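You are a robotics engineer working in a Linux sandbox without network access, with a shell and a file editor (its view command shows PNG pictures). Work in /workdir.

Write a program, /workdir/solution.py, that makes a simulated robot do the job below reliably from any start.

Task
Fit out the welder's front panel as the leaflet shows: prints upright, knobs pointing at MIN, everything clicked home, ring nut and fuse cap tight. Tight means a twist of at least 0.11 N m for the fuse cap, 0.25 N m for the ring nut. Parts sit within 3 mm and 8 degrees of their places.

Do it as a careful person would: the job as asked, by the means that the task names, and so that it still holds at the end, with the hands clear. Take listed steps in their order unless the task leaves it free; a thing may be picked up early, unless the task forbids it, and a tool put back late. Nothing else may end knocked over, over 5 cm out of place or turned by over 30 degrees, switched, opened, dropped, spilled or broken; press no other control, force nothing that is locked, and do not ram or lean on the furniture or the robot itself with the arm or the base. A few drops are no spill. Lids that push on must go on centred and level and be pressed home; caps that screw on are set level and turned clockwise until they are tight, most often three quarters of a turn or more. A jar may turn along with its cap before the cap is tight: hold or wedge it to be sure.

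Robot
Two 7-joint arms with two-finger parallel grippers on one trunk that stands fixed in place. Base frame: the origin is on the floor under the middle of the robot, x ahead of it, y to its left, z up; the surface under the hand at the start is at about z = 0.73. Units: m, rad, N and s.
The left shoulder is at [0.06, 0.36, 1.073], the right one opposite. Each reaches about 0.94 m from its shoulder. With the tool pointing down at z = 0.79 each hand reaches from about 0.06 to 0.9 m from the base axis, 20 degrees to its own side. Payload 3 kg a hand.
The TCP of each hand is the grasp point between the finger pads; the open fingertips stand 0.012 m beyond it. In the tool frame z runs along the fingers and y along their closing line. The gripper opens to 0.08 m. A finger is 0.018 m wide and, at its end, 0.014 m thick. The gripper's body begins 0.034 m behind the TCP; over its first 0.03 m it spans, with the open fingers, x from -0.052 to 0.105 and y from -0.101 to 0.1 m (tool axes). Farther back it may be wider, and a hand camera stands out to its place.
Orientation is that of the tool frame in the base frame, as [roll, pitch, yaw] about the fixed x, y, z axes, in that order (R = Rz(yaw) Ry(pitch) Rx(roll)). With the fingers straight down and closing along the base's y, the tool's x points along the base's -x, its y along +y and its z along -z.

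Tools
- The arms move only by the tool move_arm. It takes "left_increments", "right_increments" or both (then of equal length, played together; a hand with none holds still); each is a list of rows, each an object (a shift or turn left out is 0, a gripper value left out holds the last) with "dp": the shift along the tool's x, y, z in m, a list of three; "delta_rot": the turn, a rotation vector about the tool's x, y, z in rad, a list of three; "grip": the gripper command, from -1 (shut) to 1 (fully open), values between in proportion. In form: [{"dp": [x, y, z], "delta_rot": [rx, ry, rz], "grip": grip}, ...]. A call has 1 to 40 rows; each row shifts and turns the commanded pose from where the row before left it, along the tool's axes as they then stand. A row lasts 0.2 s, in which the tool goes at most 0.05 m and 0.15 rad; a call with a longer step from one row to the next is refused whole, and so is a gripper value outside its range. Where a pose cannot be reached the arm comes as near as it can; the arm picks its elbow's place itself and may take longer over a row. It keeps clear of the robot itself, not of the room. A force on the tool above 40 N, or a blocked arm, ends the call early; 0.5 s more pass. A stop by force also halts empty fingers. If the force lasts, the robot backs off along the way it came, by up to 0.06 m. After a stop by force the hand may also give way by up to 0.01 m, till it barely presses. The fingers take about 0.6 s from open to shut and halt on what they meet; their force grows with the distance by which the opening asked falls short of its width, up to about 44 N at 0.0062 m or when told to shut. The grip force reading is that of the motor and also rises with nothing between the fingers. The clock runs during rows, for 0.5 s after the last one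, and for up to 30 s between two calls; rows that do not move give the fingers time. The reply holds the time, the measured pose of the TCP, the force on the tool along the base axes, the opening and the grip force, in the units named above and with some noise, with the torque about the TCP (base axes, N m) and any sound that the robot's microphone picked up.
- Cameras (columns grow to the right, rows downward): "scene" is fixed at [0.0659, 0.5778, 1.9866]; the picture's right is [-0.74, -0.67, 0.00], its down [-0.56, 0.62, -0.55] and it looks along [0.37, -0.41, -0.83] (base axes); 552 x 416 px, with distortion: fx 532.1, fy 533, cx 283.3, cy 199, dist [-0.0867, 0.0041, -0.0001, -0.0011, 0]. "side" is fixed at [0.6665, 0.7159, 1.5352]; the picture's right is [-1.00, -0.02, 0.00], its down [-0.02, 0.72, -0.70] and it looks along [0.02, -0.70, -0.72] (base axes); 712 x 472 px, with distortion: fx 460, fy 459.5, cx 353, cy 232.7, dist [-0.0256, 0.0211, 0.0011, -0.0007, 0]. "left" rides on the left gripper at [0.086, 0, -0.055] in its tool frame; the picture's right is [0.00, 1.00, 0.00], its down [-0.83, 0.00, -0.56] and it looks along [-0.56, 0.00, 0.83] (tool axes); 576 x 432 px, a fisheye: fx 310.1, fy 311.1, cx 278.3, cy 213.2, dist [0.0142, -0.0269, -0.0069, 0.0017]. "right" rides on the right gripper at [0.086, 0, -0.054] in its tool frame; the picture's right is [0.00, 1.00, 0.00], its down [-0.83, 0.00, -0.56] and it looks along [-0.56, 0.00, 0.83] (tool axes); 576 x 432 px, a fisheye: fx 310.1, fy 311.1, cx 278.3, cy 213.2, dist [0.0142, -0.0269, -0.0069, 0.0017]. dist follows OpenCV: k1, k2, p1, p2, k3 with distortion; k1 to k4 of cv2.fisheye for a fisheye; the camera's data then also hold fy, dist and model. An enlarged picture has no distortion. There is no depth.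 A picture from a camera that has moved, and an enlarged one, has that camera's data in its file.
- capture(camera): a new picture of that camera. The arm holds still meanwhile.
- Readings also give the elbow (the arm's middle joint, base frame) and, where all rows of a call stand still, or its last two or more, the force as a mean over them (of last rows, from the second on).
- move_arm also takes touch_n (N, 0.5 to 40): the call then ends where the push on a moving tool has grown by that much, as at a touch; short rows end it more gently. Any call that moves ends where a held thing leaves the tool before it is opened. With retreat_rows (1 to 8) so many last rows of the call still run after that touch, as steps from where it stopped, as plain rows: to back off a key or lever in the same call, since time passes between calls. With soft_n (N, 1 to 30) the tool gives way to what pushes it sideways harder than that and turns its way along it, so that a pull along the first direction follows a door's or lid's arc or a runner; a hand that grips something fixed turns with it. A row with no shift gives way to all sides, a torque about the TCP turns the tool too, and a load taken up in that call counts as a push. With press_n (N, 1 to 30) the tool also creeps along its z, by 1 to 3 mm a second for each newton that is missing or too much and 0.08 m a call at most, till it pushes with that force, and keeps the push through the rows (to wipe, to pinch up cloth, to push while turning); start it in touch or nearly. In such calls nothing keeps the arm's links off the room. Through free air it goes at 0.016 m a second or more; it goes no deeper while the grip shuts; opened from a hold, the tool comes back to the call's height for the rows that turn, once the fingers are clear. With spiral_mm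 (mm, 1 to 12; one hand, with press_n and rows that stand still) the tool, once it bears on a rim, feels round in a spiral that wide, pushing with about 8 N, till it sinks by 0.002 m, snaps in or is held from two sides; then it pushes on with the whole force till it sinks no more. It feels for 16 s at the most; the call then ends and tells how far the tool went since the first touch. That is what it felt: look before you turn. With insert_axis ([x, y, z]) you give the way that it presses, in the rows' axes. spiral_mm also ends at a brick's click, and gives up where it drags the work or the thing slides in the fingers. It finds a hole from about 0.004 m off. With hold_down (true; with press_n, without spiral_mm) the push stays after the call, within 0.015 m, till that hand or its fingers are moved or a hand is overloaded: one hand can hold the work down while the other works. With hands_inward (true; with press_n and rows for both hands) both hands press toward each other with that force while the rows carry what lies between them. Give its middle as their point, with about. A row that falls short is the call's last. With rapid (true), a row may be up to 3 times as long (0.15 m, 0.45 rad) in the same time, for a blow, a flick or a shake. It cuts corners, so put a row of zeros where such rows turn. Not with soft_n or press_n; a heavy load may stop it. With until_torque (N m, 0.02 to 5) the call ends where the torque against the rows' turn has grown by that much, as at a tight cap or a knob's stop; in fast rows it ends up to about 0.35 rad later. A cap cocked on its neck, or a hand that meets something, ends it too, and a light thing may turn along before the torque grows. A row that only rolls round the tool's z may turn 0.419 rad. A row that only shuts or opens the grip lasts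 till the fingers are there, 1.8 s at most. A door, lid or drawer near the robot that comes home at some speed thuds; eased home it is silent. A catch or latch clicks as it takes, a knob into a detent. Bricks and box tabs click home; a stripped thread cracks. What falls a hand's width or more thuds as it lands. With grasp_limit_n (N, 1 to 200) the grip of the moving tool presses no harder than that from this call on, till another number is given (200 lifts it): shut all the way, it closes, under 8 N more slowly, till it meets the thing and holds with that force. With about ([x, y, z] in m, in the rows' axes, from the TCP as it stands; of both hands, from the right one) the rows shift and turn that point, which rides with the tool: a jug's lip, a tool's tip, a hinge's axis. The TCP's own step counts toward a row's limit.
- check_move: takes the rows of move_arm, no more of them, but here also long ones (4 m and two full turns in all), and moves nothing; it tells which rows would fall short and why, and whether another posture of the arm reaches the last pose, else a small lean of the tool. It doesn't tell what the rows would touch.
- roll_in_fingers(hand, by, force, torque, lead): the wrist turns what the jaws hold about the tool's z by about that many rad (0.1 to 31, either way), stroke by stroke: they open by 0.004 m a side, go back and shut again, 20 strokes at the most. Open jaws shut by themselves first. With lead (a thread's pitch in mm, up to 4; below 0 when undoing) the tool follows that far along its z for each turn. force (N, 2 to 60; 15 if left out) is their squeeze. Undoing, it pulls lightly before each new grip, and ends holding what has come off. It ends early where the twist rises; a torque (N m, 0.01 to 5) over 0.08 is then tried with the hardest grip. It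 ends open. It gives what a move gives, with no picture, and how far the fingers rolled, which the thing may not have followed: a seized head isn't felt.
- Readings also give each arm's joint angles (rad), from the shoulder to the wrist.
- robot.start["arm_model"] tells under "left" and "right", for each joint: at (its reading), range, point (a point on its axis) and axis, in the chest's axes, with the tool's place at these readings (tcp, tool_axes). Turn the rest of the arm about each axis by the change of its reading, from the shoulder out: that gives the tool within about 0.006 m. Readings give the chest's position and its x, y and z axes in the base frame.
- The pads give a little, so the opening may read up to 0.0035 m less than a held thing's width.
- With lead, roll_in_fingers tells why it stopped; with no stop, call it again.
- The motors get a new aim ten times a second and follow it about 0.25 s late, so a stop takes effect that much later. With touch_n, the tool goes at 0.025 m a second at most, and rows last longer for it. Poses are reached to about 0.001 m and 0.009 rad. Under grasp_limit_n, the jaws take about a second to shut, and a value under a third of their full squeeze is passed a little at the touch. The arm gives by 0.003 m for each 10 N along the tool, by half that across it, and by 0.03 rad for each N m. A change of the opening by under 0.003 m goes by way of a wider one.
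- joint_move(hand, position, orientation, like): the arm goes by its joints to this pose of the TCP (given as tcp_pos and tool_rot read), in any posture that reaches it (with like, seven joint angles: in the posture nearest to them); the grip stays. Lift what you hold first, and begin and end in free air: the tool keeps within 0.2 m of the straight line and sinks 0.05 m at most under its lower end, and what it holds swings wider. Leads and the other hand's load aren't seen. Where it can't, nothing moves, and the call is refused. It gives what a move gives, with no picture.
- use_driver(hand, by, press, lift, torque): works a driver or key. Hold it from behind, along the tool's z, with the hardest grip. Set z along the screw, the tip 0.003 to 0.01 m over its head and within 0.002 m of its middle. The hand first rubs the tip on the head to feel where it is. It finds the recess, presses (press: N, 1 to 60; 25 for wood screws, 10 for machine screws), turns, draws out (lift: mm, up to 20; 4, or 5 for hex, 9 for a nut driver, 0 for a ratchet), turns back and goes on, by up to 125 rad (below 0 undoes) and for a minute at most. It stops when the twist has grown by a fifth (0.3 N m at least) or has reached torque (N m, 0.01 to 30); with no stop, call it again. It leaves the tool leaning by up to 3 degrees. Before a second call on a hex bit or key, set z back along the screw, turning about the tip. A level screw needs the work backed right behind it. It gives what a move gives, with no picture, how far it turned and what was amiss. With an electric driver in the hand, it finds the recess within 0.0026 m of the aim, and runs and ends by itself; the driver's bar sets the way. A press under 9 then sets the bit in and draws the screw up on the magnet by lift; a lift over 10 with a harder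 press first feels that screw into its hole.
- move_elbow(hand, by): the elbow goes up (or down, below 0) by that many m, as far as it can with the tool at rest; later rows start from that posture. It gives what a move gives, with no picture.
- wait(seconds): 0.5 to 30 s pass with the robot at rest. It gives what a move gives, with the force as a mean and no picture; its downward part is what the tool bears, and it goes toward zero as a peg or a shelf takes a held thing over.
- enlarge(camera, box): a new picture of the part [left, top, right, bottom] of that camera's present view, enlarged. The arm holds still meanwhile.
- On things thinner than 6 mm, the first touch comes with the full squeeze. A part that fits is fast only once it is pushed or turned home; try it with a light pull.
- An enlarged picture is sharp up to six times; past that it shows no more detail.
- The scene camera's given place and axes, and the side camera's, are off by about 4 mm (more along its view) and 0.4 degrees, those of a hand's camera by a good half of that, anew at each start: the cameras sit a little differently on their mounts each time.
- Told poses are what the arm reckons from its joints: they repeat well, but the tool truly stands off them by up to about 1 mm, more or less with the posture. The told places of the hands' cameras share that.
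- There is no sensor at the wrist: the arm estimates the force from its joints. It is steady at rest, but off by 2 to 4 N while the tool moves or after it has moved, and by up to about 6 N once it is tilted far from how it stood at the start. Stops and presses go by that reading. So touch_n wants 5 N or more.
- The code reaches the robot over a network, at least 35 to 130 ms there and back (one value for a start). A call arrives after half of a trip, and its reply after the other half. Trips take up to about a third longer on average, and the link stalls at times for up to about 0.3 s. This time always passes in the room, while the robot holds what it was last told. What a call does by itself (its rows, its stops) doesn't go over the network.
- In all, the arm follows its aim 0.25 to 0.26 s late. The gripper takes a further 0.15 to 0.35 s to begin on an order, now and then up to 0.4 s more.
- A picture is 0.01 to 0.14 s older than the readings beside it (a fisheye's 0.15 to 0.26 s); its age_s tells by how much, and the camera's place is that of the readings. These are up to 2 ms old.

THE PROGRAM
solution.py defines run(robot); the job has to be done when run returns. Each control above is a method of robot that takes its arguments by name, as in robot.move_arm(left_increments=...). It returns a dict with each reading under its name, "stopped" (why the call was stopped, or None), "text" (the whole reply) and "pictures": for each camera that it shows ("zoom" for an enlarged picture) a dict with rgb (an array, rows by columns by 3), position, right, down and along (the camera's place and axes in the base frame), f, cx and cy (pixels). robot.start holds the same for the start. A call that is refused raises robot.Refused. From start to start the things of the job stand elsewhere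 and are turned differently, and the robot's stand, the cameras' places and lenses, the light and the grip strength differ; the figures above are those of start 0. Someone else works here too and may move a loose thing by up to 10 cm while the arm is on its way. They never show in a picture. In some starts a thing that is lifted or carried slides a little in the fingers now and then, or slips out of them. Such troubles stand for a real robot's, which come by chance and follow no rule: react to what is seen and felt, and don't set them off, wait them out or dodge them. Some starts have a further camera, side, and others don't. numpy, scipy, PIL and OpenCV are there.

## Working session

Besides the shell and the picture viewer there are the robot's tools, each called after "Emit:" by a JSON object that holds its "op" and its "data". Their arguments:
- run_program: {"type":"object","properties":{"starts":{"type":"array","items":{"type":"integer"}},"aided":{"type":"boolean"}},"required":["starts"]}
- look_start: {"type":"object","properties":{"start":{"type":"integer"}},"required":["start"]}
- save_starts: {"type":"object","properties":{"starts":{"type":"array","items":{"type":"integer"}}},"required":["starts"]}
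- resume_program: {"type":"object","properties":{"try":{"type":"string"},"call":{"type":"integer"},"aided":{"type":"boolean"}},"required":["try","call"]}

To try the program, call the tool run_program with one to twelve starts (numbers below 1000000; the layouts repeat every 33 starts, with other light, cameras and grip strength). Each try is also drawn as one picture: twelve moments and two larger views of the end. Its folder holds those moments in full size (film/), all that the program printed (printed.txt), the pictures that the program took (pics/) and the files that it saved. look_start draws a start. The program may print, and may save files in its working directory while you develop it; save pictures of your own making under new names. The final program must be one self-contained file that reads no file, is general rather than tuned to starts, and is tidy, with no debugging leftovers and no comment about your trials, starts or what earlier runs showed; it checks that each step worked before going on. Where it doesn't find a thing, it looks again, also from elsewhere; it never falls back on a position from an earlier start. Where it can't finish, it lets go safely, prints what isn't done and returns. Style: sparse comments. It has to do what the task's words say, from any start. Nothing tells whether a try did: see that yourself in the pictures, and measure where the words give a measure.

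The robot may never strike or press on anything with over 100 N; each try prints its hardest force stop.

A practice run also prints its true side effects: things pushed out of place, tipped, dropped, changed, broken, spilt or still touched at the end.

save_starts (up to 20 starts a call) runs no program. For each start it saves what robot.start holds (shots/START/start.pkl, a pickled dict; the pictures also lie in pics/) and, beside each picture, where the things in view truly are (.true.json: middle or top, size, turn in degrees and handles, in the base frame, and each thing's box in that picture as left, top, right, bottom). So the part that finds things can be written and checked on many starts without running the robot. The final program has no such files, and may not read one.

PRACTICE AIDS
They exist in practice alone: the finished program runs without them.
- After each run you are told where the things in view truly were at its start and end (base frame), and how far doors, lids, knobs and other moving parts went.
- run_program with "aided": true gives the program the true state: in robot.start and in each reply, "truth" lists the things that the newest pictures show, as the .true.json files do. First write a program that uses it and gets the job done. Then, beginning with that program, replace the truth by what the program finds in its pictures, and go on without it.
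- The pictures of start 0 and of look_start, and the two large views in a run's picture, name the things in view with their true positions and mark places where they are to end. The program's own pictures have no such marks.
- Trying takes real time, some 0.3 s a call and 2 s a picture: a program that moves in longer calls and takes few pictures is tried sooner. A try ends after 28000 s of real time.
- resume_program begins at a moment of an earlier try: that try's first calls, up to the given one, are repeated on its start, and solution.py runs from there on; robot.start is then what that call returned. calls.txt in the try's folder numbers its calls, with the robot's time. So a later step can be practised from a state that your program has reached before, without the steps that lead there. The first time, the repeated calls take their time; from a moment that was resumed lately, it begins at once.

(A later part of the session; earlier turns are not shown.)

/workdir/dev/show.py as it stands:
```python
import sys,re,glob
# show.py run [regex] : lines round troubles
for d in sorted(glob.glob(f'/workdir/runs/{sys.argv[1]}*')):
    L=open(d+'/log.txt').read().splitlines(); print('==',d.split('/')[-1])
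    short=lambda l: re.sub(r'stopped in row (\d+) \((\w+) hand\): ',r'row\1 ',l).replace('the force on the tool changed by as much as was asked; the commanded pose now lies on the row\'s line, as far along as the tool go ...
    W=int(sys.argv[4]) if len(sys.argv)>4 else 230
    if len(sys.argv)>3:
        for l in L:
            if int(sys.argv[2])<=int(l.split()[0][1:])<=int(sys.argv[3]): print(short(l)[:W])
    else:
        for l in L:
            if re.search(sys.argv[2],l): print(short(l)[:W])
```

Emit:
{"op": "run_program", "data": {"starts": [37,38,39,44,50,52,59,35], "aided": true}}

```text
start 37: the program ran to its end; ended at 370 s after 158 calls; force stops 0; side effects: none; picture: runs/015_start37/film.png
truly, at the start (base frame, m): insulating bush middle [0.594, -0.234, 0.741], turned -177.0 degrees; torch connector middle [0.555, -0.478, 0.748], turned 153.0 degrees; panel fuse middle [0.679, -0.267, 0.75], turned -96.0 degrees; volt meter middle [0.868, 0.343, 0.742], turned 84.0 degrees; amp meter middle [0.691, 0.457, 0.742], turned -146.0 degrees; gas rocker middle [0.862, 0.113, 0.742], turned 175.0 degrees; power rocker middle [0.848, 0.247, 0.745], turned -116.0 degrees; voltage knob middle [0.621, 0.163, 0.744], turned -178.0 degrees; speed knob middle [0.628, 0.359, 0.763], turned -90.0 degrees; ready lens middle [0.611, -0.286, 0.745], turned 5.0 degrees; overheat lens middle [0.535, -0.313, 0.745], turned 131.0 degrees; minus terminal middle [0.517, 0.054, 0.745], turned 19.0 degrees; plus terminal middle [0.495, 0.245, 0.745], turned 135.0 degrees; ring nut middle [0.814, -0.31, 0.765], turned -96.0 degrees; fuse cap middle [0.669, -0.373, 0.765], turned -96.0 degrees; control parts board middle [0.7, 0.28, 0.742],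 turned -90.0 degrees
truly, at the end (base frame, m): insulating bush middle [0.594, -0.234, 0.741], turned -177.0 degrees; torch connector middle [0.555, -0.478, 0.748], turned 153.0 degrees; volt meter middle [0.433, -0.01, 0.742], turned 45.0 degrees; amp meter middle [0.691, 0.457, 0.742], turned -146.0 degrees; gas rocker middle [0.862, 0.113, 0.742], turned 175.0 degrees; power rocker middle [0.504, -0.094, 0.745], turned -135.0 degrees; voltage knob middle [0.417, 0.104, 0.739], turned 78.0 degrees; speed knob middle [0.628, 0.359, 0.763], turned -90.0 degrees; ready lens middle [0.611, -0.286, 0.745], turned 5.0 degrees; overheat lens middle [0.535, -0.313, 0.745], turned 131.0 degrees; minus terminal middle [0.517, 0.054, 0.745], turned 19.0 degrees; plus terminal middle [0.495, 0.245, 0.745], turned 135.0 degrees; ring nut middle [0.814, -0.31, 0.765], turned -96.0 degrees; fuse cap middle [0.669, -0.373, 0.765], turned -96.0 degrees; control parts board middle [0.7, 0.28, 0.742], turned -90.0 degrees
there is no way to take the gas rocker
calls 158 clock 370 real 587

start 38: the program ran to its end; ended at 489 s after 196 calls; force stops 0; side effects: none; picture: runs/015_start38/film.png
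truly, at the start (base frame, m): insulating bush middle [0.407, -0.554, 0.741], turned -31.0 degrees; torch connector middle [0.85, -0.43, 0.748], turned 129.0 degrees; panel fuse middle [0.573, -0.43, 0.75], turned -89.0 degrees; volt meter middle [0.507, -0.195, 0.744], turned -104.0 degrees; amp meter middle [0.435, 0.159, 0.742], turned -106.0 degrees; gas rocker middle [0.499, 0.029, 0.745], turned 38.0 degrees; power rocker middle [0.867, 0.167, 0.745], turned 137.0 degrees; voltage knob middle [0.574, 0.006, 0.743], turned -166.0 degrees; speed knob middle [0.577, 0.136, 0.763], turned -34.0 degrees; ready lens middle [0.418, -0.265, 0.745], turned -1.0 degrees; overheat lens middle [0.426, -0.498, 0.745], turned -154.0 degrees; minus terminal middle [0.848, 0.11, 0.745], turned 110.0 degrees; plus terminal middle [0.891, 0.23, 0.745], turned 153.0 degrees; ring nut middle [0.696, -0.463, 0.765], turned 167.0 degrees; fuse cap middle [0.574, -0.537, 0.765], turned -89.0 degrees; torch parts board middle [0.65, -0.459, 0.742], turned -89.0 degrees
truly, at the end (base frame, m): insulating bush middle [0.407, -0.554, 0.741], turned -31.0 degrees; torch connector middle [0.85, -0.43, 0.748], turned 129.0 degrees; panel fuse middle [0.573, -0.43, 0.75], turned -89.0 degrees; volt meter middle [0.416, -0.032, 0.742], turned 60.0 degrees; amp meter middle [0.435, 0.159, 0.742], turned -106.0 degrees; gas rocker middle [0.499, 0.029, 0.745], turned 38.0 degrees; power rocker middle [0.372, 0.066, 0.745], turned 134.0 degrees; voltage knob middle [0.382, -0.146, 0.739], turned 6.0 degrees; speed knob middle [0.577, 0.136, 0.763], turned -34.0 degrees; ready lens middle [0.418, -0.265, 0.745], turned -1.0 degrees; overheat lens middle [0.426, -0.498, 0.745], turned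 -154.0 degrees; minus terminal middle [0.848, 0.11, 0.745], turned 110.0 degrees; plus terminal middle [0.891, 0.23, 0.745], turned 153.0 degrees; ring nut middle [0.696, -0.463, 0.765], turned 167.0 degrees; fuse cap middle [0.574, -0.537, 0.765], turned -89.0 degrees; relay middle [0.572, 0.384, 0.752], turned -90.0 degrees
the volt meter has moved
calls 196 clock 489 real 737

start 39: the program ran to its end; ended at 529 s after 234 calls; force stops 0; side effects: none; picture: runs/015_start39/film.png
truly, at the start (base frame, m): insulating bush middle [0.637, -0.54, 0.741], turned 37.0 degrees; torch connector middle [0.454, -0.285, 0.748], turned -121.0 degrees; panel fuse middle [0.574, -0.339, 0.75], turned -90.0 degrees; volt meter middle [0.523, -0.089, 0.746], turned -125.0 degrees; amp meter middle [0.897, 0.256, 0.742], turned -30.0 degrees; gas rocker middle [0.561, 0.382, 0.745], turned 58.0 degrees; power rocker middle [0.809, 0.234, 0.745], turned 98.0 degrees; voltage knob middle [0.579, 0.098, 0.743], turned 28.0 degrees; speed knob middle [0.59, 0.236, 0.763], turned -22.0 degrees; ready lens middle [0.498, -0.025, 0.745], turned -55.0 degrees; overheat lens middle [0.839, -0.318, 0.745], turned 25.0 degrees; minus terminal middle [0.39, 0.2, 0.745], turned -37.0 degrees; plus terminal middle [0.444, 0.131, 0.745], turned 0.0 degrees; ring nut middle [0.712, -0.37, 0.765], turned -90.0 degrees; fuse cap middle [0.574, -0.446, 0.765], turned -90.0 degrees; control parts board middle [0.65, 0.23, 0.742], turned -90.0 degrees
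truly, at the end (base frame, m): insulating bush middle [0.637, -0.54, 0.741], turned 37.0 degrees; torch connector middle [0.454, -0.285, 0.748], turned -121.0 degrees; panel fuse middle [0.574, -0.339, 0.75], turned -90.0 degrees; volt meter middle [0.407, 0.007, 0.742], turned 150.0 degrees; amp meter middle [0.442, -0.107, 0.742], turned -45.0 degrees; gas rocker middle [0.561, 0.382, 0.745], turned 58.0 degrees; power rocker middle [0.371, -0.183, 0.745], turned 75.0 degrees; voltage knob middle [0.452, 0.282, 0.743], turned -8.0 degrees; speed knob middle [0.59, 0.236, 0.763], turned -22.0 degrees; ready lens middle [0.498, -0.025, 0.745], turned -55.0 degrees; overheat lens middle [0.839, -0.318, 0.745], turned 25.0 degrees; minus terminal middle [0.39, 0.2, 0.745], turned -37.0 degrees; plus terminal middle [0.444, 0.131, 0.745], turned 0.0 degrees; ring nut middle [0.712, -0.37, 0.765], turned -90.0 degrees; fuse cap middle [0.574, -0.446, 0.765], turned -90.0 degrees; relay middle [0.572, 0.484, 0.752], turned -90.0 degrees
the power rocker slipped out of the fingers
the voltage knob slipped out of the fingers
there is no way to take the voltage knob
calls 234 clock 529 real 791

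start 44: the program ran to its end; ended at 171 s after 82 calls; force stops 0; side effects: none; picture: runs/015_start44/film.png
truly, at the start (base frame, m): insulating bush middle [0.472, -0.265, 0.741], turned 129.0 degrees; torch connector middle [0.48, -0.17, 0.748], turned 94.0 degrees; panel fuse middle [0.574, -0.24, 0.75], turned -90.0 degrees; volt meter middle [0.845, 0.367, 0.742], turned -70.0 degrees; amp meter middle [0.39, 0.225, 0.742], turned 178.0 degrees; gas rocker middle [0.444, 0.125, 0.745], turned 151.0 degrees; power rocker middle [0.626, 0.206, 0.745], turned -171.0 degrees; voltage knob middle [0.567, 0.201, 0.743], turned -57.0 degrees; speed knob middle [0.565, 0.423, 0.763], turned -93.0 degrees; ready lens middle [0.506, -0.022, 0.745], turned 60.0 degrees; overheat lens middle [0.72, -0.405, 0.745], turned -166.0 degrees; minus terminal middle [0.465, 0.258, 0.745], turned 165.0 degrees; plus terminal middle [0.607, 0.511, 0.745], turned -139.0 degrees; ring nut middle [0.711, -0.257, 0.765], turned 31.0 degrees; fuse cap middle [0.574, -0.347, 0.765], turned -90.0 degrees; control parts board middle [0.633, 0.34, 0.742], turned -93.0 degrees
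truly, at the end (base frame, m): insulating bush middle [0.472, -0.265, 0.741], turned 129.0 degrees; torch connector middle [0.48, -0.17, 0.748], turned 94.0 degrees; volt meter middle [0.845, 0.367, 0.742], turned -70.0 degrees; amp meter middle [0.39, 0.225, 0.742], turned 178.0 degrees; gas rocker middle [0.444, 0.125, 0.745], turned 151.0 degrees; power rocker middle [0.626, 0.206, 0.745], turned -171.0 degrees; voltage knob middle [0.416, 0.014, 0.739], turned -106.0 degrees; speed knob middle [0.565, 0.423, 0.763], turned -93.0 degrees; ready lens middle [0.506, -0.022, 0.745], turned 60.0 degrees; overheat lens middle [0.72, -0.405, 0.745], turned -166.0 degrees; minus terminal middle [0.465, 0.258, 0.745], turned 165.0 degrees; plus terminal middle [0.607, 0.511, 0.745], turned -139.0 degrees; ring nut middle [0.711, -0.257, 0.765], turned 31.0 degrees; fuse cap middle [0.574, -0.347, 0.765], turned -90.0 degrees; control parts board middle [0.633, 0.34, 0.742], turned -93.0 degrees; torch parts board middle [0.65, -0.27, 0.742], turned -90.0 degrees
calls 82 clock 171 real 343

start 50: the program ran to its end; ended at 358 s after 153 calls; force stops 0; side effects: none; picture: runs/015_start50/film.png
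truly, at the start (base frame, m): insulating bush middle [0.421, -0.207, 0.741], turned -103.0 degrees; torch connector middle [0.806, -0.289, 0.748], turned -153.0 degrees; panel fuse middle [0.574, -0.289, 0.75], turned -90.0 degrees; volt meter middle [0.551, 0.457, 0.742], turned -14.0 degrees; amp meter middle [0.639, 0.446, 0.742], turned 4.0 degrees; gas rocker middle [0.762, 0.39, 0.745], turned 166.0 degrees; power rocker middle [0.855, 0.287, 0.745], turned 67.0 degrees; voltage knob middle [0.519, 0.199, 0.763], turned -3.0 degrees; speed knob middle [0.527, 0.284, 0.763], turned -94.0 degrees; ready lens middle [0.801, -0.203, 0.745], turned -38.0 degrees; overheat lens middle [0.794, -0.164, 0.738], turned -57.0 degrees; minus terminal middle [0.778, 0.197, 0.745], turned 86.0 degrees; plus terminal middle [0.498, 0.048, 0.745], turned 62.0 degrees; ring nut middle [0.7, -0.327, 0.765], turned 158.0 degrees; fuse cap middle [0.574, -0.396, 0.765], turned -90.0 degrees; torch parts board middle [0.65, -0.32, 0.742], turned -90.0 degrees
truly, at the end (base frame, m): insulating bush middle [0.421, -0.207, 0.741], turned -103.0 degrees; torch connector middle [0.806, -0.289, 0.748], turned -153.0 degrees; panel fuse middle [0.574, -0.289, 0.75], turned -90.0 degrees; volt meter middle [0.551, 0.457, 0.742], turned -14.0 degrees; amp meter middle [0.639, 0.446, 0.742], turned 4.0 degrees; gas rocker middle [0.762, 0.39, 0.745], turned 166.0 degrees; power rocker middle [0.419, -0.023, 0.745], turned 45.0 degrees; voltage knob middle [0.519, 0.199, 0.763], turned -3.0 degrees; speed knob middle [0.527, 0.284, 0.763], turned -94.0 degrees; ready lens middle [0.801, -0.203, 0.745], turned -38.0 degrees; overheat lens middle [0.794, -0.164, 0.738], turned -57.0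 degrees; minus terminal middle [0.778, 0.197, 0.745], turned 86.0 degrees; plus terminal middle [0.498, 0.048, 0.745], turned 62.0 degrees; ring nut middle [0.7, -0.327, 0.765], turned 158.0 degrees; fuse cap middle [0.574, -0.396, 0.765], turned -90.0 degrees; front panel leaflet middle [0.927, 0.006, 0.863], turned -90.0 degrees
the overheat lens is not to be found
calls 153 clock 358 real 606

start 52: the program ran to its end; ended at 642 s after 251 calls; force stops 0; side effects: none; picture: runs/015_start52/film.png
truly, at the start (base frame, m): insulating bush middle [0.483, -0.323, 0.741], turned 166.0 degrees; torch connector middle [0.536, -0.437, 0.748], turned 6.0 degrees; panel fuse middle [0.662, -0.466, 0.75], turned -85.0 degrees; volt meter middle [0.887, 0.08, 0.742], turned 159.0 degrees; amp meter middle [0.898, 0.227, 0.742], turned -146.0 degrees; gas rocker middle [0.823, 0.179, 0.745], turned -168.0 degrees; power rocker middle [0.65, 0.288, 0.745], turned -89.0 degrees; voltage knob middle [0.63, -0.006, 0.747], turned 142.0 degrees; speed knob middle [0.61, 0.191, 0.763], turned -87.0 degrees; ready lens middle [0.739, -0.652, 0.745], turned -139.0 degrees; overheat lens middle [0.674, -0.349, 0.745], turned 18.0 degrees; minus terminal middle [0.523, 0.052, 0.745], turned -106.0 degrees; plus terminal middle [0.496, -0.225, 0.745], turned -176.0 degrees; ring nut middle [0.817, -0.501, 0.765], turned -19.0 degrees; fuse cap middle [0.671, -0.572, 0.765], turned -85.0 degrees; control parts board middle [0.686, 0.117, 0.742], turned -87.0 degrees
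truly, at the end (base frame, m): insulating bush middle [0.483, -0.323, 0.741], turned 166.0 degrees; torch connector middle [0.536, -0.437, 0.748], turned 6.0 degrees; volt meter middle [0.438, -0.01, 0.742], turned 165.0 degrees; amp meter middle [0.427, 0.102, 0.742], turned 180.0 degrees; gas rocker middle [0.417, -0.115, 0.745], turned 2.0 degrees; power rocker middle [0.509, -0.095, 0.745], turned -90.0 degrees; voltage knob middle [0.479, 0.196, 0.739], turned -174.0 degrees; speed knob middle [0.61, 0.191, 0.763], turned -87.0 degrees; ready lens middle [0.739, -0.652, 0.745], turned -139.0 degrees; overheat lens middle [0.674, -0.349, 0.745], turned 18.0 degrees; minus terminal middle [0.523, 0.052, 0.745], turned -106.0 degrees; plus terminal middle [0.496, -0.225, 0.745], turned -176.0 degrees; ring nut middle [0.817, -0.501, 0.765], turned -19.0 degrees; fuse cap middle [0.671, -0.572, 0.765], turned -85.0 degrees; control parts board middle [0.686, 0.117, 0.742], turned -87.0 degrees; relay middle [0.622, 0.384, 0.752], turned -90.0 degrees
the gas rocker slipped out of the fingers
the fingers do not get to the gas rocker
the fingers do not get to the gas rocker
the fingers do not get to the voltage knob
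calls 251 clock 642 real 941

start 59: the program ran to its end; ended at 183 s after 86 calls; force stops 0; side effects: none; picture: runs/015_start59/film.png
truly, at the start (base frame, m): insulating bush middle [0.79, -0.068, 0.745], turned -90.0 degrees; torch connector middle [0.424, -0.188, 0.748], turned -47.0 degrees; panel fuse middle [0.574, -0.239, 0.75], turned -90.0 degrees; volt meter middle [0.422, 0.37, 0.742], turned -159.0 degrees; amp meter middle [0.622, 0.495, 0.742], turned 104.0 degrees; gas rocker middle [0.877, 0.35, 0.745], turned -135.0 degrees; power rocker middle [0.745, 0.471, 0.745], turned 76.0 degrees; voltage knob middle [0.59, 0.249, 0.763], turned 1.0 degrees; speed knob middle [0.585, 0.331, 0.763], turned 153.0 degrees; ready lens middle [0.826, -0.251, 0.745], turned 178.0 degrees; overheat lens middle [0.485, -0.133, 0.745], turned 111.0 degrees; minus terminal middle [0.488, 0.27, 0.745], turned 134.0 degrees; plus terminal middle [0.431, 0.159, 0.745], turned -68.0 degrees; ring nut middle [0.712, -0.27, 0.765], turned -90.0 degrees; fuse cap middle [0.574, -0.346, 0.765], turned -90.0 degrees; torch parts board middle [0.65, -0.27, 0.742], turned -90.0 degrees
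truly, at the end (base frame, m): insulating bush middle [0.451, 0.001, 0.741], turned -45.0 degrees; torch connector middle [0.424, -0.188, 0.748], turned -47.0 degrees; panel fuse middle [0.574, -0.239, 0.75], turned -90.0 degrees; volt meter middle [0.422, 0.37, 0.742], turned -159.0 degrees; amp meter middle [0.622, 0.495, 0.742], turned 104.0 degrees; gas rocker middle [0.877, 0.35, 0.745], turned -135.0 degrees; power rocker middle [0.745, 0.471, 0.745], turned 76.0 degrees; voltage knob middle [0.59, 0.249, 0.763], turned 1.0 degrees; speed knob middle [0.585, 0.331, 0.763], turned 153.0 degrees; ready lens middle [0.826, -0.251, 0.745], turned 178.0 degrees; overheat lens middle [0.485, -0.133, 0.745], turned 111.0 degrees; minus terminal middle [0.488, 0.27, 0.745], turned 134.0 degrees; plus terminal middle [0.431, 0.159, 0.745], turned -68.0 degrees; ring nut middle [0.712, -0.27, 0.765], turned -90.0 degrees; fuse cap middle [0.574, -0.346, 0.765], turned -90.0 degrees; torch parts board middle [0.65, -0.27, 0.742], turned -90.0 degrees
calls 86 clock 183 real 330

start 35: the program ran to its end; ended at 255 s after 116 calls; force stops 0; side effects: none; picture: runs/015_start35/film.png
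truly, at the start (base frame, m): insulating bush middle [0.611, -0.535, 0.741], turned -93.0 degrees; torch connector middle [0.7, -0.32, 0.754], turned -90.0 degrees; panel fuse middle [0.638, -0.334, 0.75], turned -90.0 degrees; volt meter middle [0.449, 0.22, 0.742], turned 165.0 degrees; amp meter middle [0.421, -0.013, 0.742], turned 151.0 degrees; gas rocker middle [0.663, 0.371, 0.745], turned -15.0 degrees; power rocker middle [0.843, 0.062, 0.745], turned -83.0 degrees; voltage knob middle [0.628, 0.152, 0.763], turned 0.0 degrees; speed knob middle [0.628, 0.309, 0.763], turned -90.0 degrees; ready lens middle [0.577, -0.267, 0.745], turned -115.0 degrees; overheat lens middle [0.507, -0.202, 0.745], turned 21.0 degrees; minus terminal middle [0.527, -0.011, 0.745], turned -100.0 degrees; plus terminal middle [0.846, 0.18, 0.745], turned 117.0 degrees; ring nut middle [0.777, -0.364, 0.765], turned -90.0 degrees; fuse cap middle [0.638, -0.44, 0.765], turned -90.0 degrees; control parts board middle [0.7, 0.23, 0.742], turned -90.0 degrees
truly, at the end (base frame, m): insulating bush middle [0.611, -0.535, 0.741], turned -93.0 degrees; torch connector middle [0.7, -0.32, 0.754], turned -90.0 degrees; panel fuse middle [0.638, -0.334, 0.75], turned -90.0 degrees; volt meter middle [0.449, 0.22, 0.742], turned 165.0 degrees; amp meter middle [0.421, -0.013, 0.742], turned 151.0 degrees; gas rocker middle [0.473, 0.081, 0.745], turned 15.0 degrees; power rocker middle [0.489, -0.105, 0.745], turned -135.0 degrees; voltage knob middle [0.628, 0.152, 0.763], turned 0.0 degrees; speed knob middle [0.628, 0.309, 0.763], turned -90.0 degrees; ready lens middle [0.577, -0.267, 0.745], turned -115.0 degrees; overheat lens middle [0.507, -0.202, 0.745], turned 21.0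 degrees; minus terminal middle [0.527, -0.011, 0.745], turned -100.0 degrees; plus terminal middle [0.846, 0.18, 0.745], turned 117.0 degrees; ring nut middle [0.777, -0.364, 0.765], turned -90.0 degrees; fuse cap middle [0.638, -0.44, 0.765], turned -90.0 degrees; torch parts board middle [0.715, -0.364, 0.742], turned -90.0 degrees
calls 116 clock 254 real 424
```

```bash
cd /workdir; python3 dev/show.py 015 'ODD|EASY|!!|plan|blocked|grip|left the' | sed -e 's/ at \[/ [/' | cut -c1-150
```

```text
== 015_start35
#61 ODD gas rocker [0.663, 0.371, 0.745] 0
#68 plan gas rocker left stage 2.9 pitch 0 [0.0 0.0 24.0] w 25 open 37 rel 37 goal [0.472 0.08 0.73] tilt 0
#76 grip 23.9 of 24.6 [0.7, -0.6, -0.6]
#90 EASY gas rocker 94/94/w4832 e-0.6,-0.3 y0.0
#90 ODD power rocker [0.843, 0.062, 0.745] 0
#97 plan power rocker left stage 11.2 pitch 15 [-0.0 -2.3 32.0] w 25 open 35 rel 37 goal [0.49 -0.108 0.73] tilt 0
#105 grip 23.9 of 24.6 [0.9, 0.1, -0.6]
#116 EASY power rocker 93/91/w4478 e-0.4,-0.5 y-0.1
== 015_start37
#61 ODD volt meter [0.868, 0.343, 0.742] 0
#66 plan volt meter left stage 3.0 pitch 10 [0.0 0.0 24.0] w 49 open 61 rel 61 goal [0.432 -0.01 0.73] tilt 0
#74 grip 48.0 of 49.0 [-0.3, -0.8, 0.7]
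#83 EASY volt meter 90/95/w6217 e-1.2,-0.2 y0.2
#83 ODD gas rocker [0.862, 0.113, 0.742] 82
#89 !! there is no way to take the gas rocker
#89 ODD power rocker [0.848, 0.247, 0.745] 0
#94 plan power rocker left stage 3.0 pitch 10 [0.0 0.0 24.0] w 25 open 37 rel 37 goal [0.502 -0.092 0.73] tilt 0
#102 grip 24.0 of 24.6 [-0.5, -1.4, -1.5]
#113 EASY power rocker 93/91/w4538 e-0.2,-0.0 y-0.7
#113 ODD voltage knob [0.621, 0.163, 0.744] 101
#121 plan voltage knob left stage 17.3 pitch 100 [4.0 6.9 -4.0] w 29 open 40 rel 40 goal [0.427 0.104 0.7445] tilt 99
#128 grip 27.8 of 28.6 [-0.6, -0.2, 1.2]
#141 plan voltage knob left stage 7.9 pitch 50 [4.0 6.9 20.0] w 24 open 40 rel 35 goal [0.4153 0.1056 0.7349] tilt 20
#147 grip 22.3 of 23.6 [-1.8, 1.7, 2.2]
#158 EASY voltage knob 93/95/w3040 e-0.8,-0.3 y0.9
== 015_start38
#61 ODD volt meter [0.507, -0.195, 0.744] 81
#70 plan volt meter right stage 4.9 pitch 60 [0.0 4.0 22.0] w 49 open 61 rel 61 goal [0.4142 -0.033 0.732] tilt 10
#72 !! the volt meter has moved
#95 plan volt meter left stage 4.9 pitch 55 [0.0 4.0 22.0] w 49 open 61 rel 61 goal [0.4151 -0.0315 0.731] tilt 5
#103 grip 48.4 of 49.0 [1.1, 0.6, 0.5]
#115 EASY volt meter 88/96/w5698 e-1.2,-0.6 y0.3
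#115 ODD power rocker [0.867, 0.167, 0.745] 0
#122 plan power rocker left stage 3.8 pitch 15 [4.0 -0.0 24.0] w 32 open 44 rel 44 goal [0.37 0.068 0.73] tilt 0
#130 grip 31.3 of 31.6 [0.2, 0.8, 0.5]
#141 EASY power rocker 88/91/w3525 e-0.6,-1.0 y-0.4
#141 ODD voltage knob [0.574, 0.006, 0.743] 99
#152 plan voltage knob right stage 16.9 pitch 90 [-6.9 4.0 0.0] w 29 open 40 rel 40 goal [0.4587 -0.1483 0.7445] tilt 99
#160 grip 27.9 of 28.6 [0.6, 0, 1.4]
#176 plan voltage knob left stage 8.2 pitch 80 [-6.9 4.0 16.0] w 24 open 40 rel 35 goal [0.3763 -0.145 0.736] tilt 25
#184 grip 22.9 of 23.6 [0.8, 1.4, -0.2]
#196 EASY voltage knob 93/93/w2962 e-1.1,-0.2 y1.5
== 015_start39
#61 ODD volt meter [0.523, -0.089, 0.746] 12
#68 plan volt meter right stage 4.7 pitch 5 [-0.0 -4.0 24.0] w 49 open 56 rel 61 goal [0.406 0.008 0.73] tilt 0
#76 grip 48.3 of 49.0 [-0.1, -1, 0]
#88 EASY volt meter 93/97/w6056 e-1.0,-1.1 y-0.0
#88 ODD amp meter [0.897, 0.256, 0.742] 0
#93 plan amp meter left stage 8.7 pitch 30 [-8.0 0.0 24.0] w 30 open 34 rel 42 goal [0.4413 -0.1053 0.7318] tilt 5
#99 grip 29.4 of 30.0 [0.1, -0.9, 2]
#109 EASY amp meter 90/94/w6238 e1.4,1.3 y-0.1
#109 ODD power rocker [0.809, 0.234, 0.745] 0
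#115 plan power rocker left stage 2.9 pitch 0 [0.0 0.0 24.0] w 32 open 44 rel 44 goal [0.37 -0.184 0.73] tilt 0
#123 grip 31.2 of 31.6 [-0.4, 1, 0.5]
#125   . move_arm thud row8 the held thing left the tool [[0.646, 0.234, 0.866]]
#126 !! the power rocker slipped out of the fingers
#139 plan power rocker left stage 2.9 pitch 0 [0.0 0.0 24.0] w 32 open 44 rel 44 goal [0.37 -0.184 0.73] tilt 0
#147 grip 31.4 of 31.6 [1, -0.3, 0.7]
#157 EASY power rocker 90/89/w4291 e0.5,3.2 y-0.1
#157 ODD voltage knob [0.579, 0.098, 0.743] 154
#166 plan voltage knob left stage 21.5 pitch 140 [-2.6 3.1 0.0] w 29 open 36 rel 41 goal [0.4562 0.2921 0.7482] tilt 114
#174 grip 29.0 of 28.6 [0.9, 1.2, 1.4]
#189 plan voltage knob left stage 11.5 pitch 60 [-6.1 5.1 20.0] w 24 open 33 rel 41 goal [0.472 0.0583 0.7371] tilt 30
#194 grip 23.0 of 23.6 [0, -0.1, 0.9]
#196   . move_arm thud row12 the held thing left the tool [[0.462, 0.166, 0.865]]
#197 !! the voltage knob slipped out of the fingers
#214 plan voltage knob left stage 23.5 pitch 150 [3.8 1.4 -4.0] w 29 open 36 rel 36 goal [0.4495 0.2918 0.7446] tilt 99
#220 grip 29.0 of 28.6 [1.1, 0.6, 0.6]
#234 !! there is no way to take the voltage knob
== 015_start44
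#61 ODD voltage knob [0.567, 0.201, 0.743] 18
#66 plan voltage knob left stage 2.8 pitch 10 [0.0 0.0 18.0] w 24 open 40 rel 40 goal [0.4134 0.0114 0.7312] tilt 5
#72 grip 22.7 of 23.6 [-1.1, -1.3, 1]
#82 EASY voltage knob 93/94/w3041 e0.5,-0.8 y-1.3
== 015_start50
#62 ODD power rocker [0.855, 0.287, 0.745] 0
#67 plan power rocker left stage 3.7 pitch 25 [0.0 4.0 24.0] w 25 open 37 rel 37 goal [0.42 -0.024 0.73] tilt 0
#75 grip 24.2 of 24.6 [-0.8, -0.1, -1]
#86 EASY power rocker 93/92/w4607 e0.3,1.1 y-0.3
#86 ODD overheat lens [0.794, -0.164, 0.738] 80
#153 !! the overheat lens is not to be found
== 015_start52
#62 ODD volt meter [0.887, 0.08, 0.742] 0
#68 plan volt meter left stage 5.6 pitch 35 [4.0 0.0 24.0] w 30 open 42 rel 42 goal [0.435 -0.0077 0.7318] tilt 5
#76 grip 29.4 of 30.0 [-2.7, 0.6, 0.2]
#87 EASY volt meter 90/95/w6231 e-0.8,0.4 y0.3
#87 ODD amp meter [0.898, 0.227, 0.742] 0
#94 plan amp meter left stage 4.9 pitch 30 [4.0 0.0 26.0] w 30 open 42 rel 42 goal [0.425 0.102 0.7318] tilt 5
#99 grip 29.4 of 30.0 [-3.7, -0.2, -0.7]
#109 EASY amp meter 87/95/w4938 e-0.4,-0.7 y0.0
#109 ODD gas rocker [0.823, 0.179, 0.745] 0
#118 plan gas rocker left stage 2.9 pitch 5 [0.0 0.0 24.0] w 32 open 44 rel 44 goal [0.422 -0.114 0.73] tilt 0
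#124 grip 31.4 of 31.6 [-0.8, -0.7, -0.3]
#125 !! the gas rocker slipped out of the fingers
#126   . move_arm None row1 the held thing left the tool [[0.822, 0.183, 0.798]]
#140 plan gas rocker left stage 15.7 pitch 100 [8.0 -0.0 20.0] w 32 open 44 rel 44 goal [0.4362 -0.1102 0.7405] tilt 84
#145 blocked [-2.8 -0.8 37.3] None
#146 !! the fingers do not get to the gas rocker
#153 plan gas rocker left stage 16.4 pitch 110 [8.0 0.0 20.0] w 32 open 44 rel 44 goal [0.4367 -0.114 0.7405] tilt 84
#158 blocked [-4.0 -1.8 40.2] None
#159 !! the fingers do not get to the gas rocker
#166 plan gas rocker left stage 13.8 pitch 65 [-10.2 0.0 16.0] w 32 open 43 rel 44 goal [0.4182 -0.114 0.7324] tilt 15
#173 grip 32.8 of 31.6 [-1.5, -1, 2.8]
#186 EASY gas rocker 94/95/w5449 e-0.9,0.5 y0.9
#186 ODD power rocker [0.65, 0.288, 0.745] 0
#193 plan power rocker left stage 2.9 pitch 0 [0.0 0.0 24.0] w 32 open 44 rel 44 goal [0.51 -0.094 0.73] tilt 0
#201 grip 31.4 of 31.6 [-1.9, 0.5, 0.3]
#211 EASY power rocker 96/94/w5011 e0.3,-0.2 y-0.0
#211 ODD voltage knob [0.63, -0.006, 0.747] 62
#218 plan voltage knob right stage 6.2 pitch 70 [3.9 0.7 18.0] w 24 open 35 rel 40 goal [0.4813 0.1984 0.7348] tilt 20
#223 blocked [0.9 -0.3 20.1] row5 touch
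#224 !! the fingers do not get to the voltage knob
#233 plan voltage knob left stage 7.2 pitch 60 [7.5 -2.7 20.0] w 24 open 36 rel 41 goal [0.4796 0.2012 0.7371] tilt 30
#239 grip 22.7 of 23.6 [-1.1, 1, 0.7]
#251 EASY voltage knob 91/93/w2759 e-0.6,0.3 y3.9
== 015_start59
#61 ODD insulating bush [0.79, -0.068, 0.745] 19
#68 plan insulating bush right stage 3.4 pitch 30 [0.0 0.0 22.0] w 38 open 50 rel 50 goal [0.4493 -0.0007 0.7312] tilt 5
#76 grip 38.1 of 38.4 [-0.3, 1.1, -0.7]
#86 EASY insulating bush 99/99/w4695 e-0.4,0.6
```

```bash
cd /workdir; wc -l src/*.py; cat dev/build.sh; cat src/a_core.py
```

```text
  192 src/a_core.py
  133 src/b_view.py
  235 src/c_bench.py
  374 src/d_parts.py
  262 src/e_find.py
  288 src/f_plan.py
  450 src/g_job.py
 1934 total
#!/bin/bash
# build.sh [final]
cd /workdir
if [ "$1" = final ]; then cat src/*.py | grep -v '#DEV' | python3 -c "
import sys; s=sys.stdin.read(); print(s.replace('    job = Job(robot)\n        job.run()','    Job(robot).run()'),end='')" > solution.py
else cat src/*.py dev/spy.py $2 > solution.py; fi
python3 -m py_compile solution.py && wc -l solution.py
"""Fits out the welder's front panel, following the leaflet's steps."""
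import functools
import itertools
import math

import cv2
import numpy as np
from scipy import ndimage
from scipy.optimize import least_squares, linear_sum_assignment, minimize
from scipy.spatial.transform import Rotation

MM = 0.001
DEG = math.pi / 180
TABLE_Z = 0.73
HANDS = ("left", "right")
DOWN = np.diag([-1.0, 1.0, -1.0])
SHOULDER = {"left": np.array([0.06, 0.36, 1.073]), "right": np.array([0.06, -0.36, 1.073])}
SIDE = {"left": 1, "right": -1}
CAMERA_PITCH = 0.596
ELBOW_UP = [0, -0.9, 0, 2.9, 0, 1.2, 0]


class Trouble(Exception):
    """A step did not work out; the caller may look again and retry."""


# ---------------------------------------------------------------- geometry

def turn(vector):
    return cv2.Rodrigues(np.asarray(vector, float))[0]


def turn_of(matrix):
    return Rotation.from_matrix(matrix).as_rotvec()


def yawed(angle):
    return turn([0, 0, angle])


def frame(position=(0, 0, 0), rotation=np.eye(3)):
    pose = np.eye(4)
    pose[:3, :3], pose[:3, 3] = rotation, position
    return pose


def inverse(pose):
    return frame(-pose[:3, :3].T @ pose[:3, 3], pose[:3, :3].T)


def apply(pose, points):
    return np.asarray(points) @ pose[:3, :3].T + pose[:3, 3]


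def shifted(pose, shift):
    return frame(pose[:3, 3] + shift, pose[:3, :3])


def raised(pose, height):
    return shifted(pose, [0, 0, height])


def wrap(angle):
    return (angle + math.pi) % (2 * math.pi) - math.pi


def tilt_of(pose):
    return math.acos(np.clip(pose[2, 2], -1, 1))


def lean_and_yaw(rotation):
    """Splits a rotation into a lean (rotation vector) that follows a turn about the vertical."""
    axis = np.array([-rotation[1, 2], rotation[0, 2], 0.0])
    size = np.linalg.norm(axis)
    lean = axis / size * math.atan2(size, rotation[2, 2]) if size > 1e-9 else np.zeros(3)
    flat = turn(-lean) @ rotation
    return lean, math.atan2(flat[1, 0], flat[0, 0])


# ---------------------------------------------------------------- arms

def attitude(name, pose):
    """The tool's lean and yaw, the yaw counted so that it never passes through the wrist's stop."""
    lean, yaw = lean_and_yaw(pose[:3, :3] @ DOWN)
    ahead = pose[:3, 3] - SHOULDER[name]
    centre = math.atan2(ahead[1], ahead[0]) - SIDE[name] * 45 * DEG
    return np.array([lean[0], lean[1], centre + wrap(yaw - centre)])


def path_through(name, poses, step, swing=0.14):
    path = [poses[0]]
    for a, b in zip(poses, poses[1:]):
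        start = attitude(name, a)
        change = attitude(name, b) - start
        shift = b[:3, 3] - a[:3, 3]
        angle = np.linalg.norm(change[:2]) + abs(change[2])
        count = math.ceil(max(np.linalg.norm(shift) / step, angle / swing) - 1e-6)
        for share in np.arange(1, count + 1) / max(count, 1):
            x, y, yaw = start + share * change
            path.append(frame(a[:3, 3] + share * shift, turn([x, y, 0]) @ yawed(yaw) @ DOWN))
    return path


class Arm:
    def __init__(self, robot, name):
        self.robot, self.name = robot, name
        self.reply = robot.start
        self.lens = robot.start["pictures"][name]
        self.mount = inverse(self.pose) @ camera_frame(self.lens)
        self.correction = np.zeros(6)
        self.mat_tones, self.heard = [], ""

    @property
    def pose(self):
        rotation = Rotation.from_euler("xyz", self.reply[self.name + "_tool_rot"]).as_matrix()
        return frame(self.reply[self.name + "_tcp_pos"], rotation)

    @property
    def opening(self):
        return self.reply[self.name + "_opening"]

    @property
    def twist(self):
        """How far the elbow has drifted round from its highest place."""
        return abs(self.reply[self.name + "_joint angles"][2])

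    def untwist(self):
        try:
            self.reply = self.robot.joint_move(hand=self.name, position=list(self.reply[self.name + "_tcp_pos"]),
                                               orientation=list(self.reply[self.name + "_tool_rot"]), like=ELBOW_UP)
        except self.robot.Refused:
            self.reply = self.robot.move_elbow(hand=self.name, by=0.3)

    @staticmethod
    def rows(path):
        steps = [inverse(a) @ b for a, b in zip(path, path[1:])]
        return [{"dp": s[:3, 3].tolist(), "delta_rot": turn_of(s[:3, :3]).tolist()} for s in steps]

    def send(self, rows, **options):
        self.reply = self.robot.move_arm(**{self.name + "_increments": rows}, **options)
        self.heard += str(self.reply.get("heard") or "")
        return self.reply

    def move(self, *poses, step=0.04, opening=None, pause=0, **options):
        """Goes through the poses and stands still for some rows; returns whether the last pose was reached."""
        rows = self.rows(path_through(self.name, [self.pose, *poses], step)) + [{} for _ in range(pause)] or [{}]
        if opening is not None:
            rows[len(rows) // 3]["grip"] = grip_for(opening)
        for first in range(0, len(rows), 40):
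            if self.send(rows[first:first + 40], **options)["stopped"]:
                return False
        return self.near(poses[-1], 8 * MM, 0.06)

    def ease(self, pose, force=10):
        """Goes there slowly and stops at a touch; returns whether it got there."""
        self.move(pose, step=0.005, touch_n=force)
        return self.near(pose, 2 * MM, 0.03)

    def rest(self):
        self.send([{}])

    def near(self, pose, distance, angle):
        off = inverse(self.pose) @ pose
        return np.linalg.norm(off[:3, 3]) < distance and np.linalg.norm(turn_of(off[:3, :3])) < angle

    def settle(self, pose):
        for _ in range(2):
            if self.near(pose, 0.45 * MM, 0.006):
                break
            self.move(pose)
        return self.near(pose, 1.5 * MM, 0.02)

    def open(self, width):
        self.send([{"grip": grip_for(width)}])

    def shut(self, force):
        self.send([{"grip": -1}], grasp_limit_n=force)

    def looking(self, position, heading, slant):
        """The tool pose that puts the camera there, slanted from the vertical toward the heading."""
        rotation = yawed(heading) @ turn([0, CAMERA_PITCH - slant, 0]) @ DOWN
        return frame(np.asarray(position) - rotation @ self.mount[:3, 3], rotation)


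def grip_for(width):
    return float(min(1.0, width / 0.04 - 1))


def camera_frame(picture):
    axes = np.column_stack([picture["right"], picture["down"], picture["along"]])
    left, _, right = np.linalg.svd(axes)
    return frame(picture["position"], left @ right)
```

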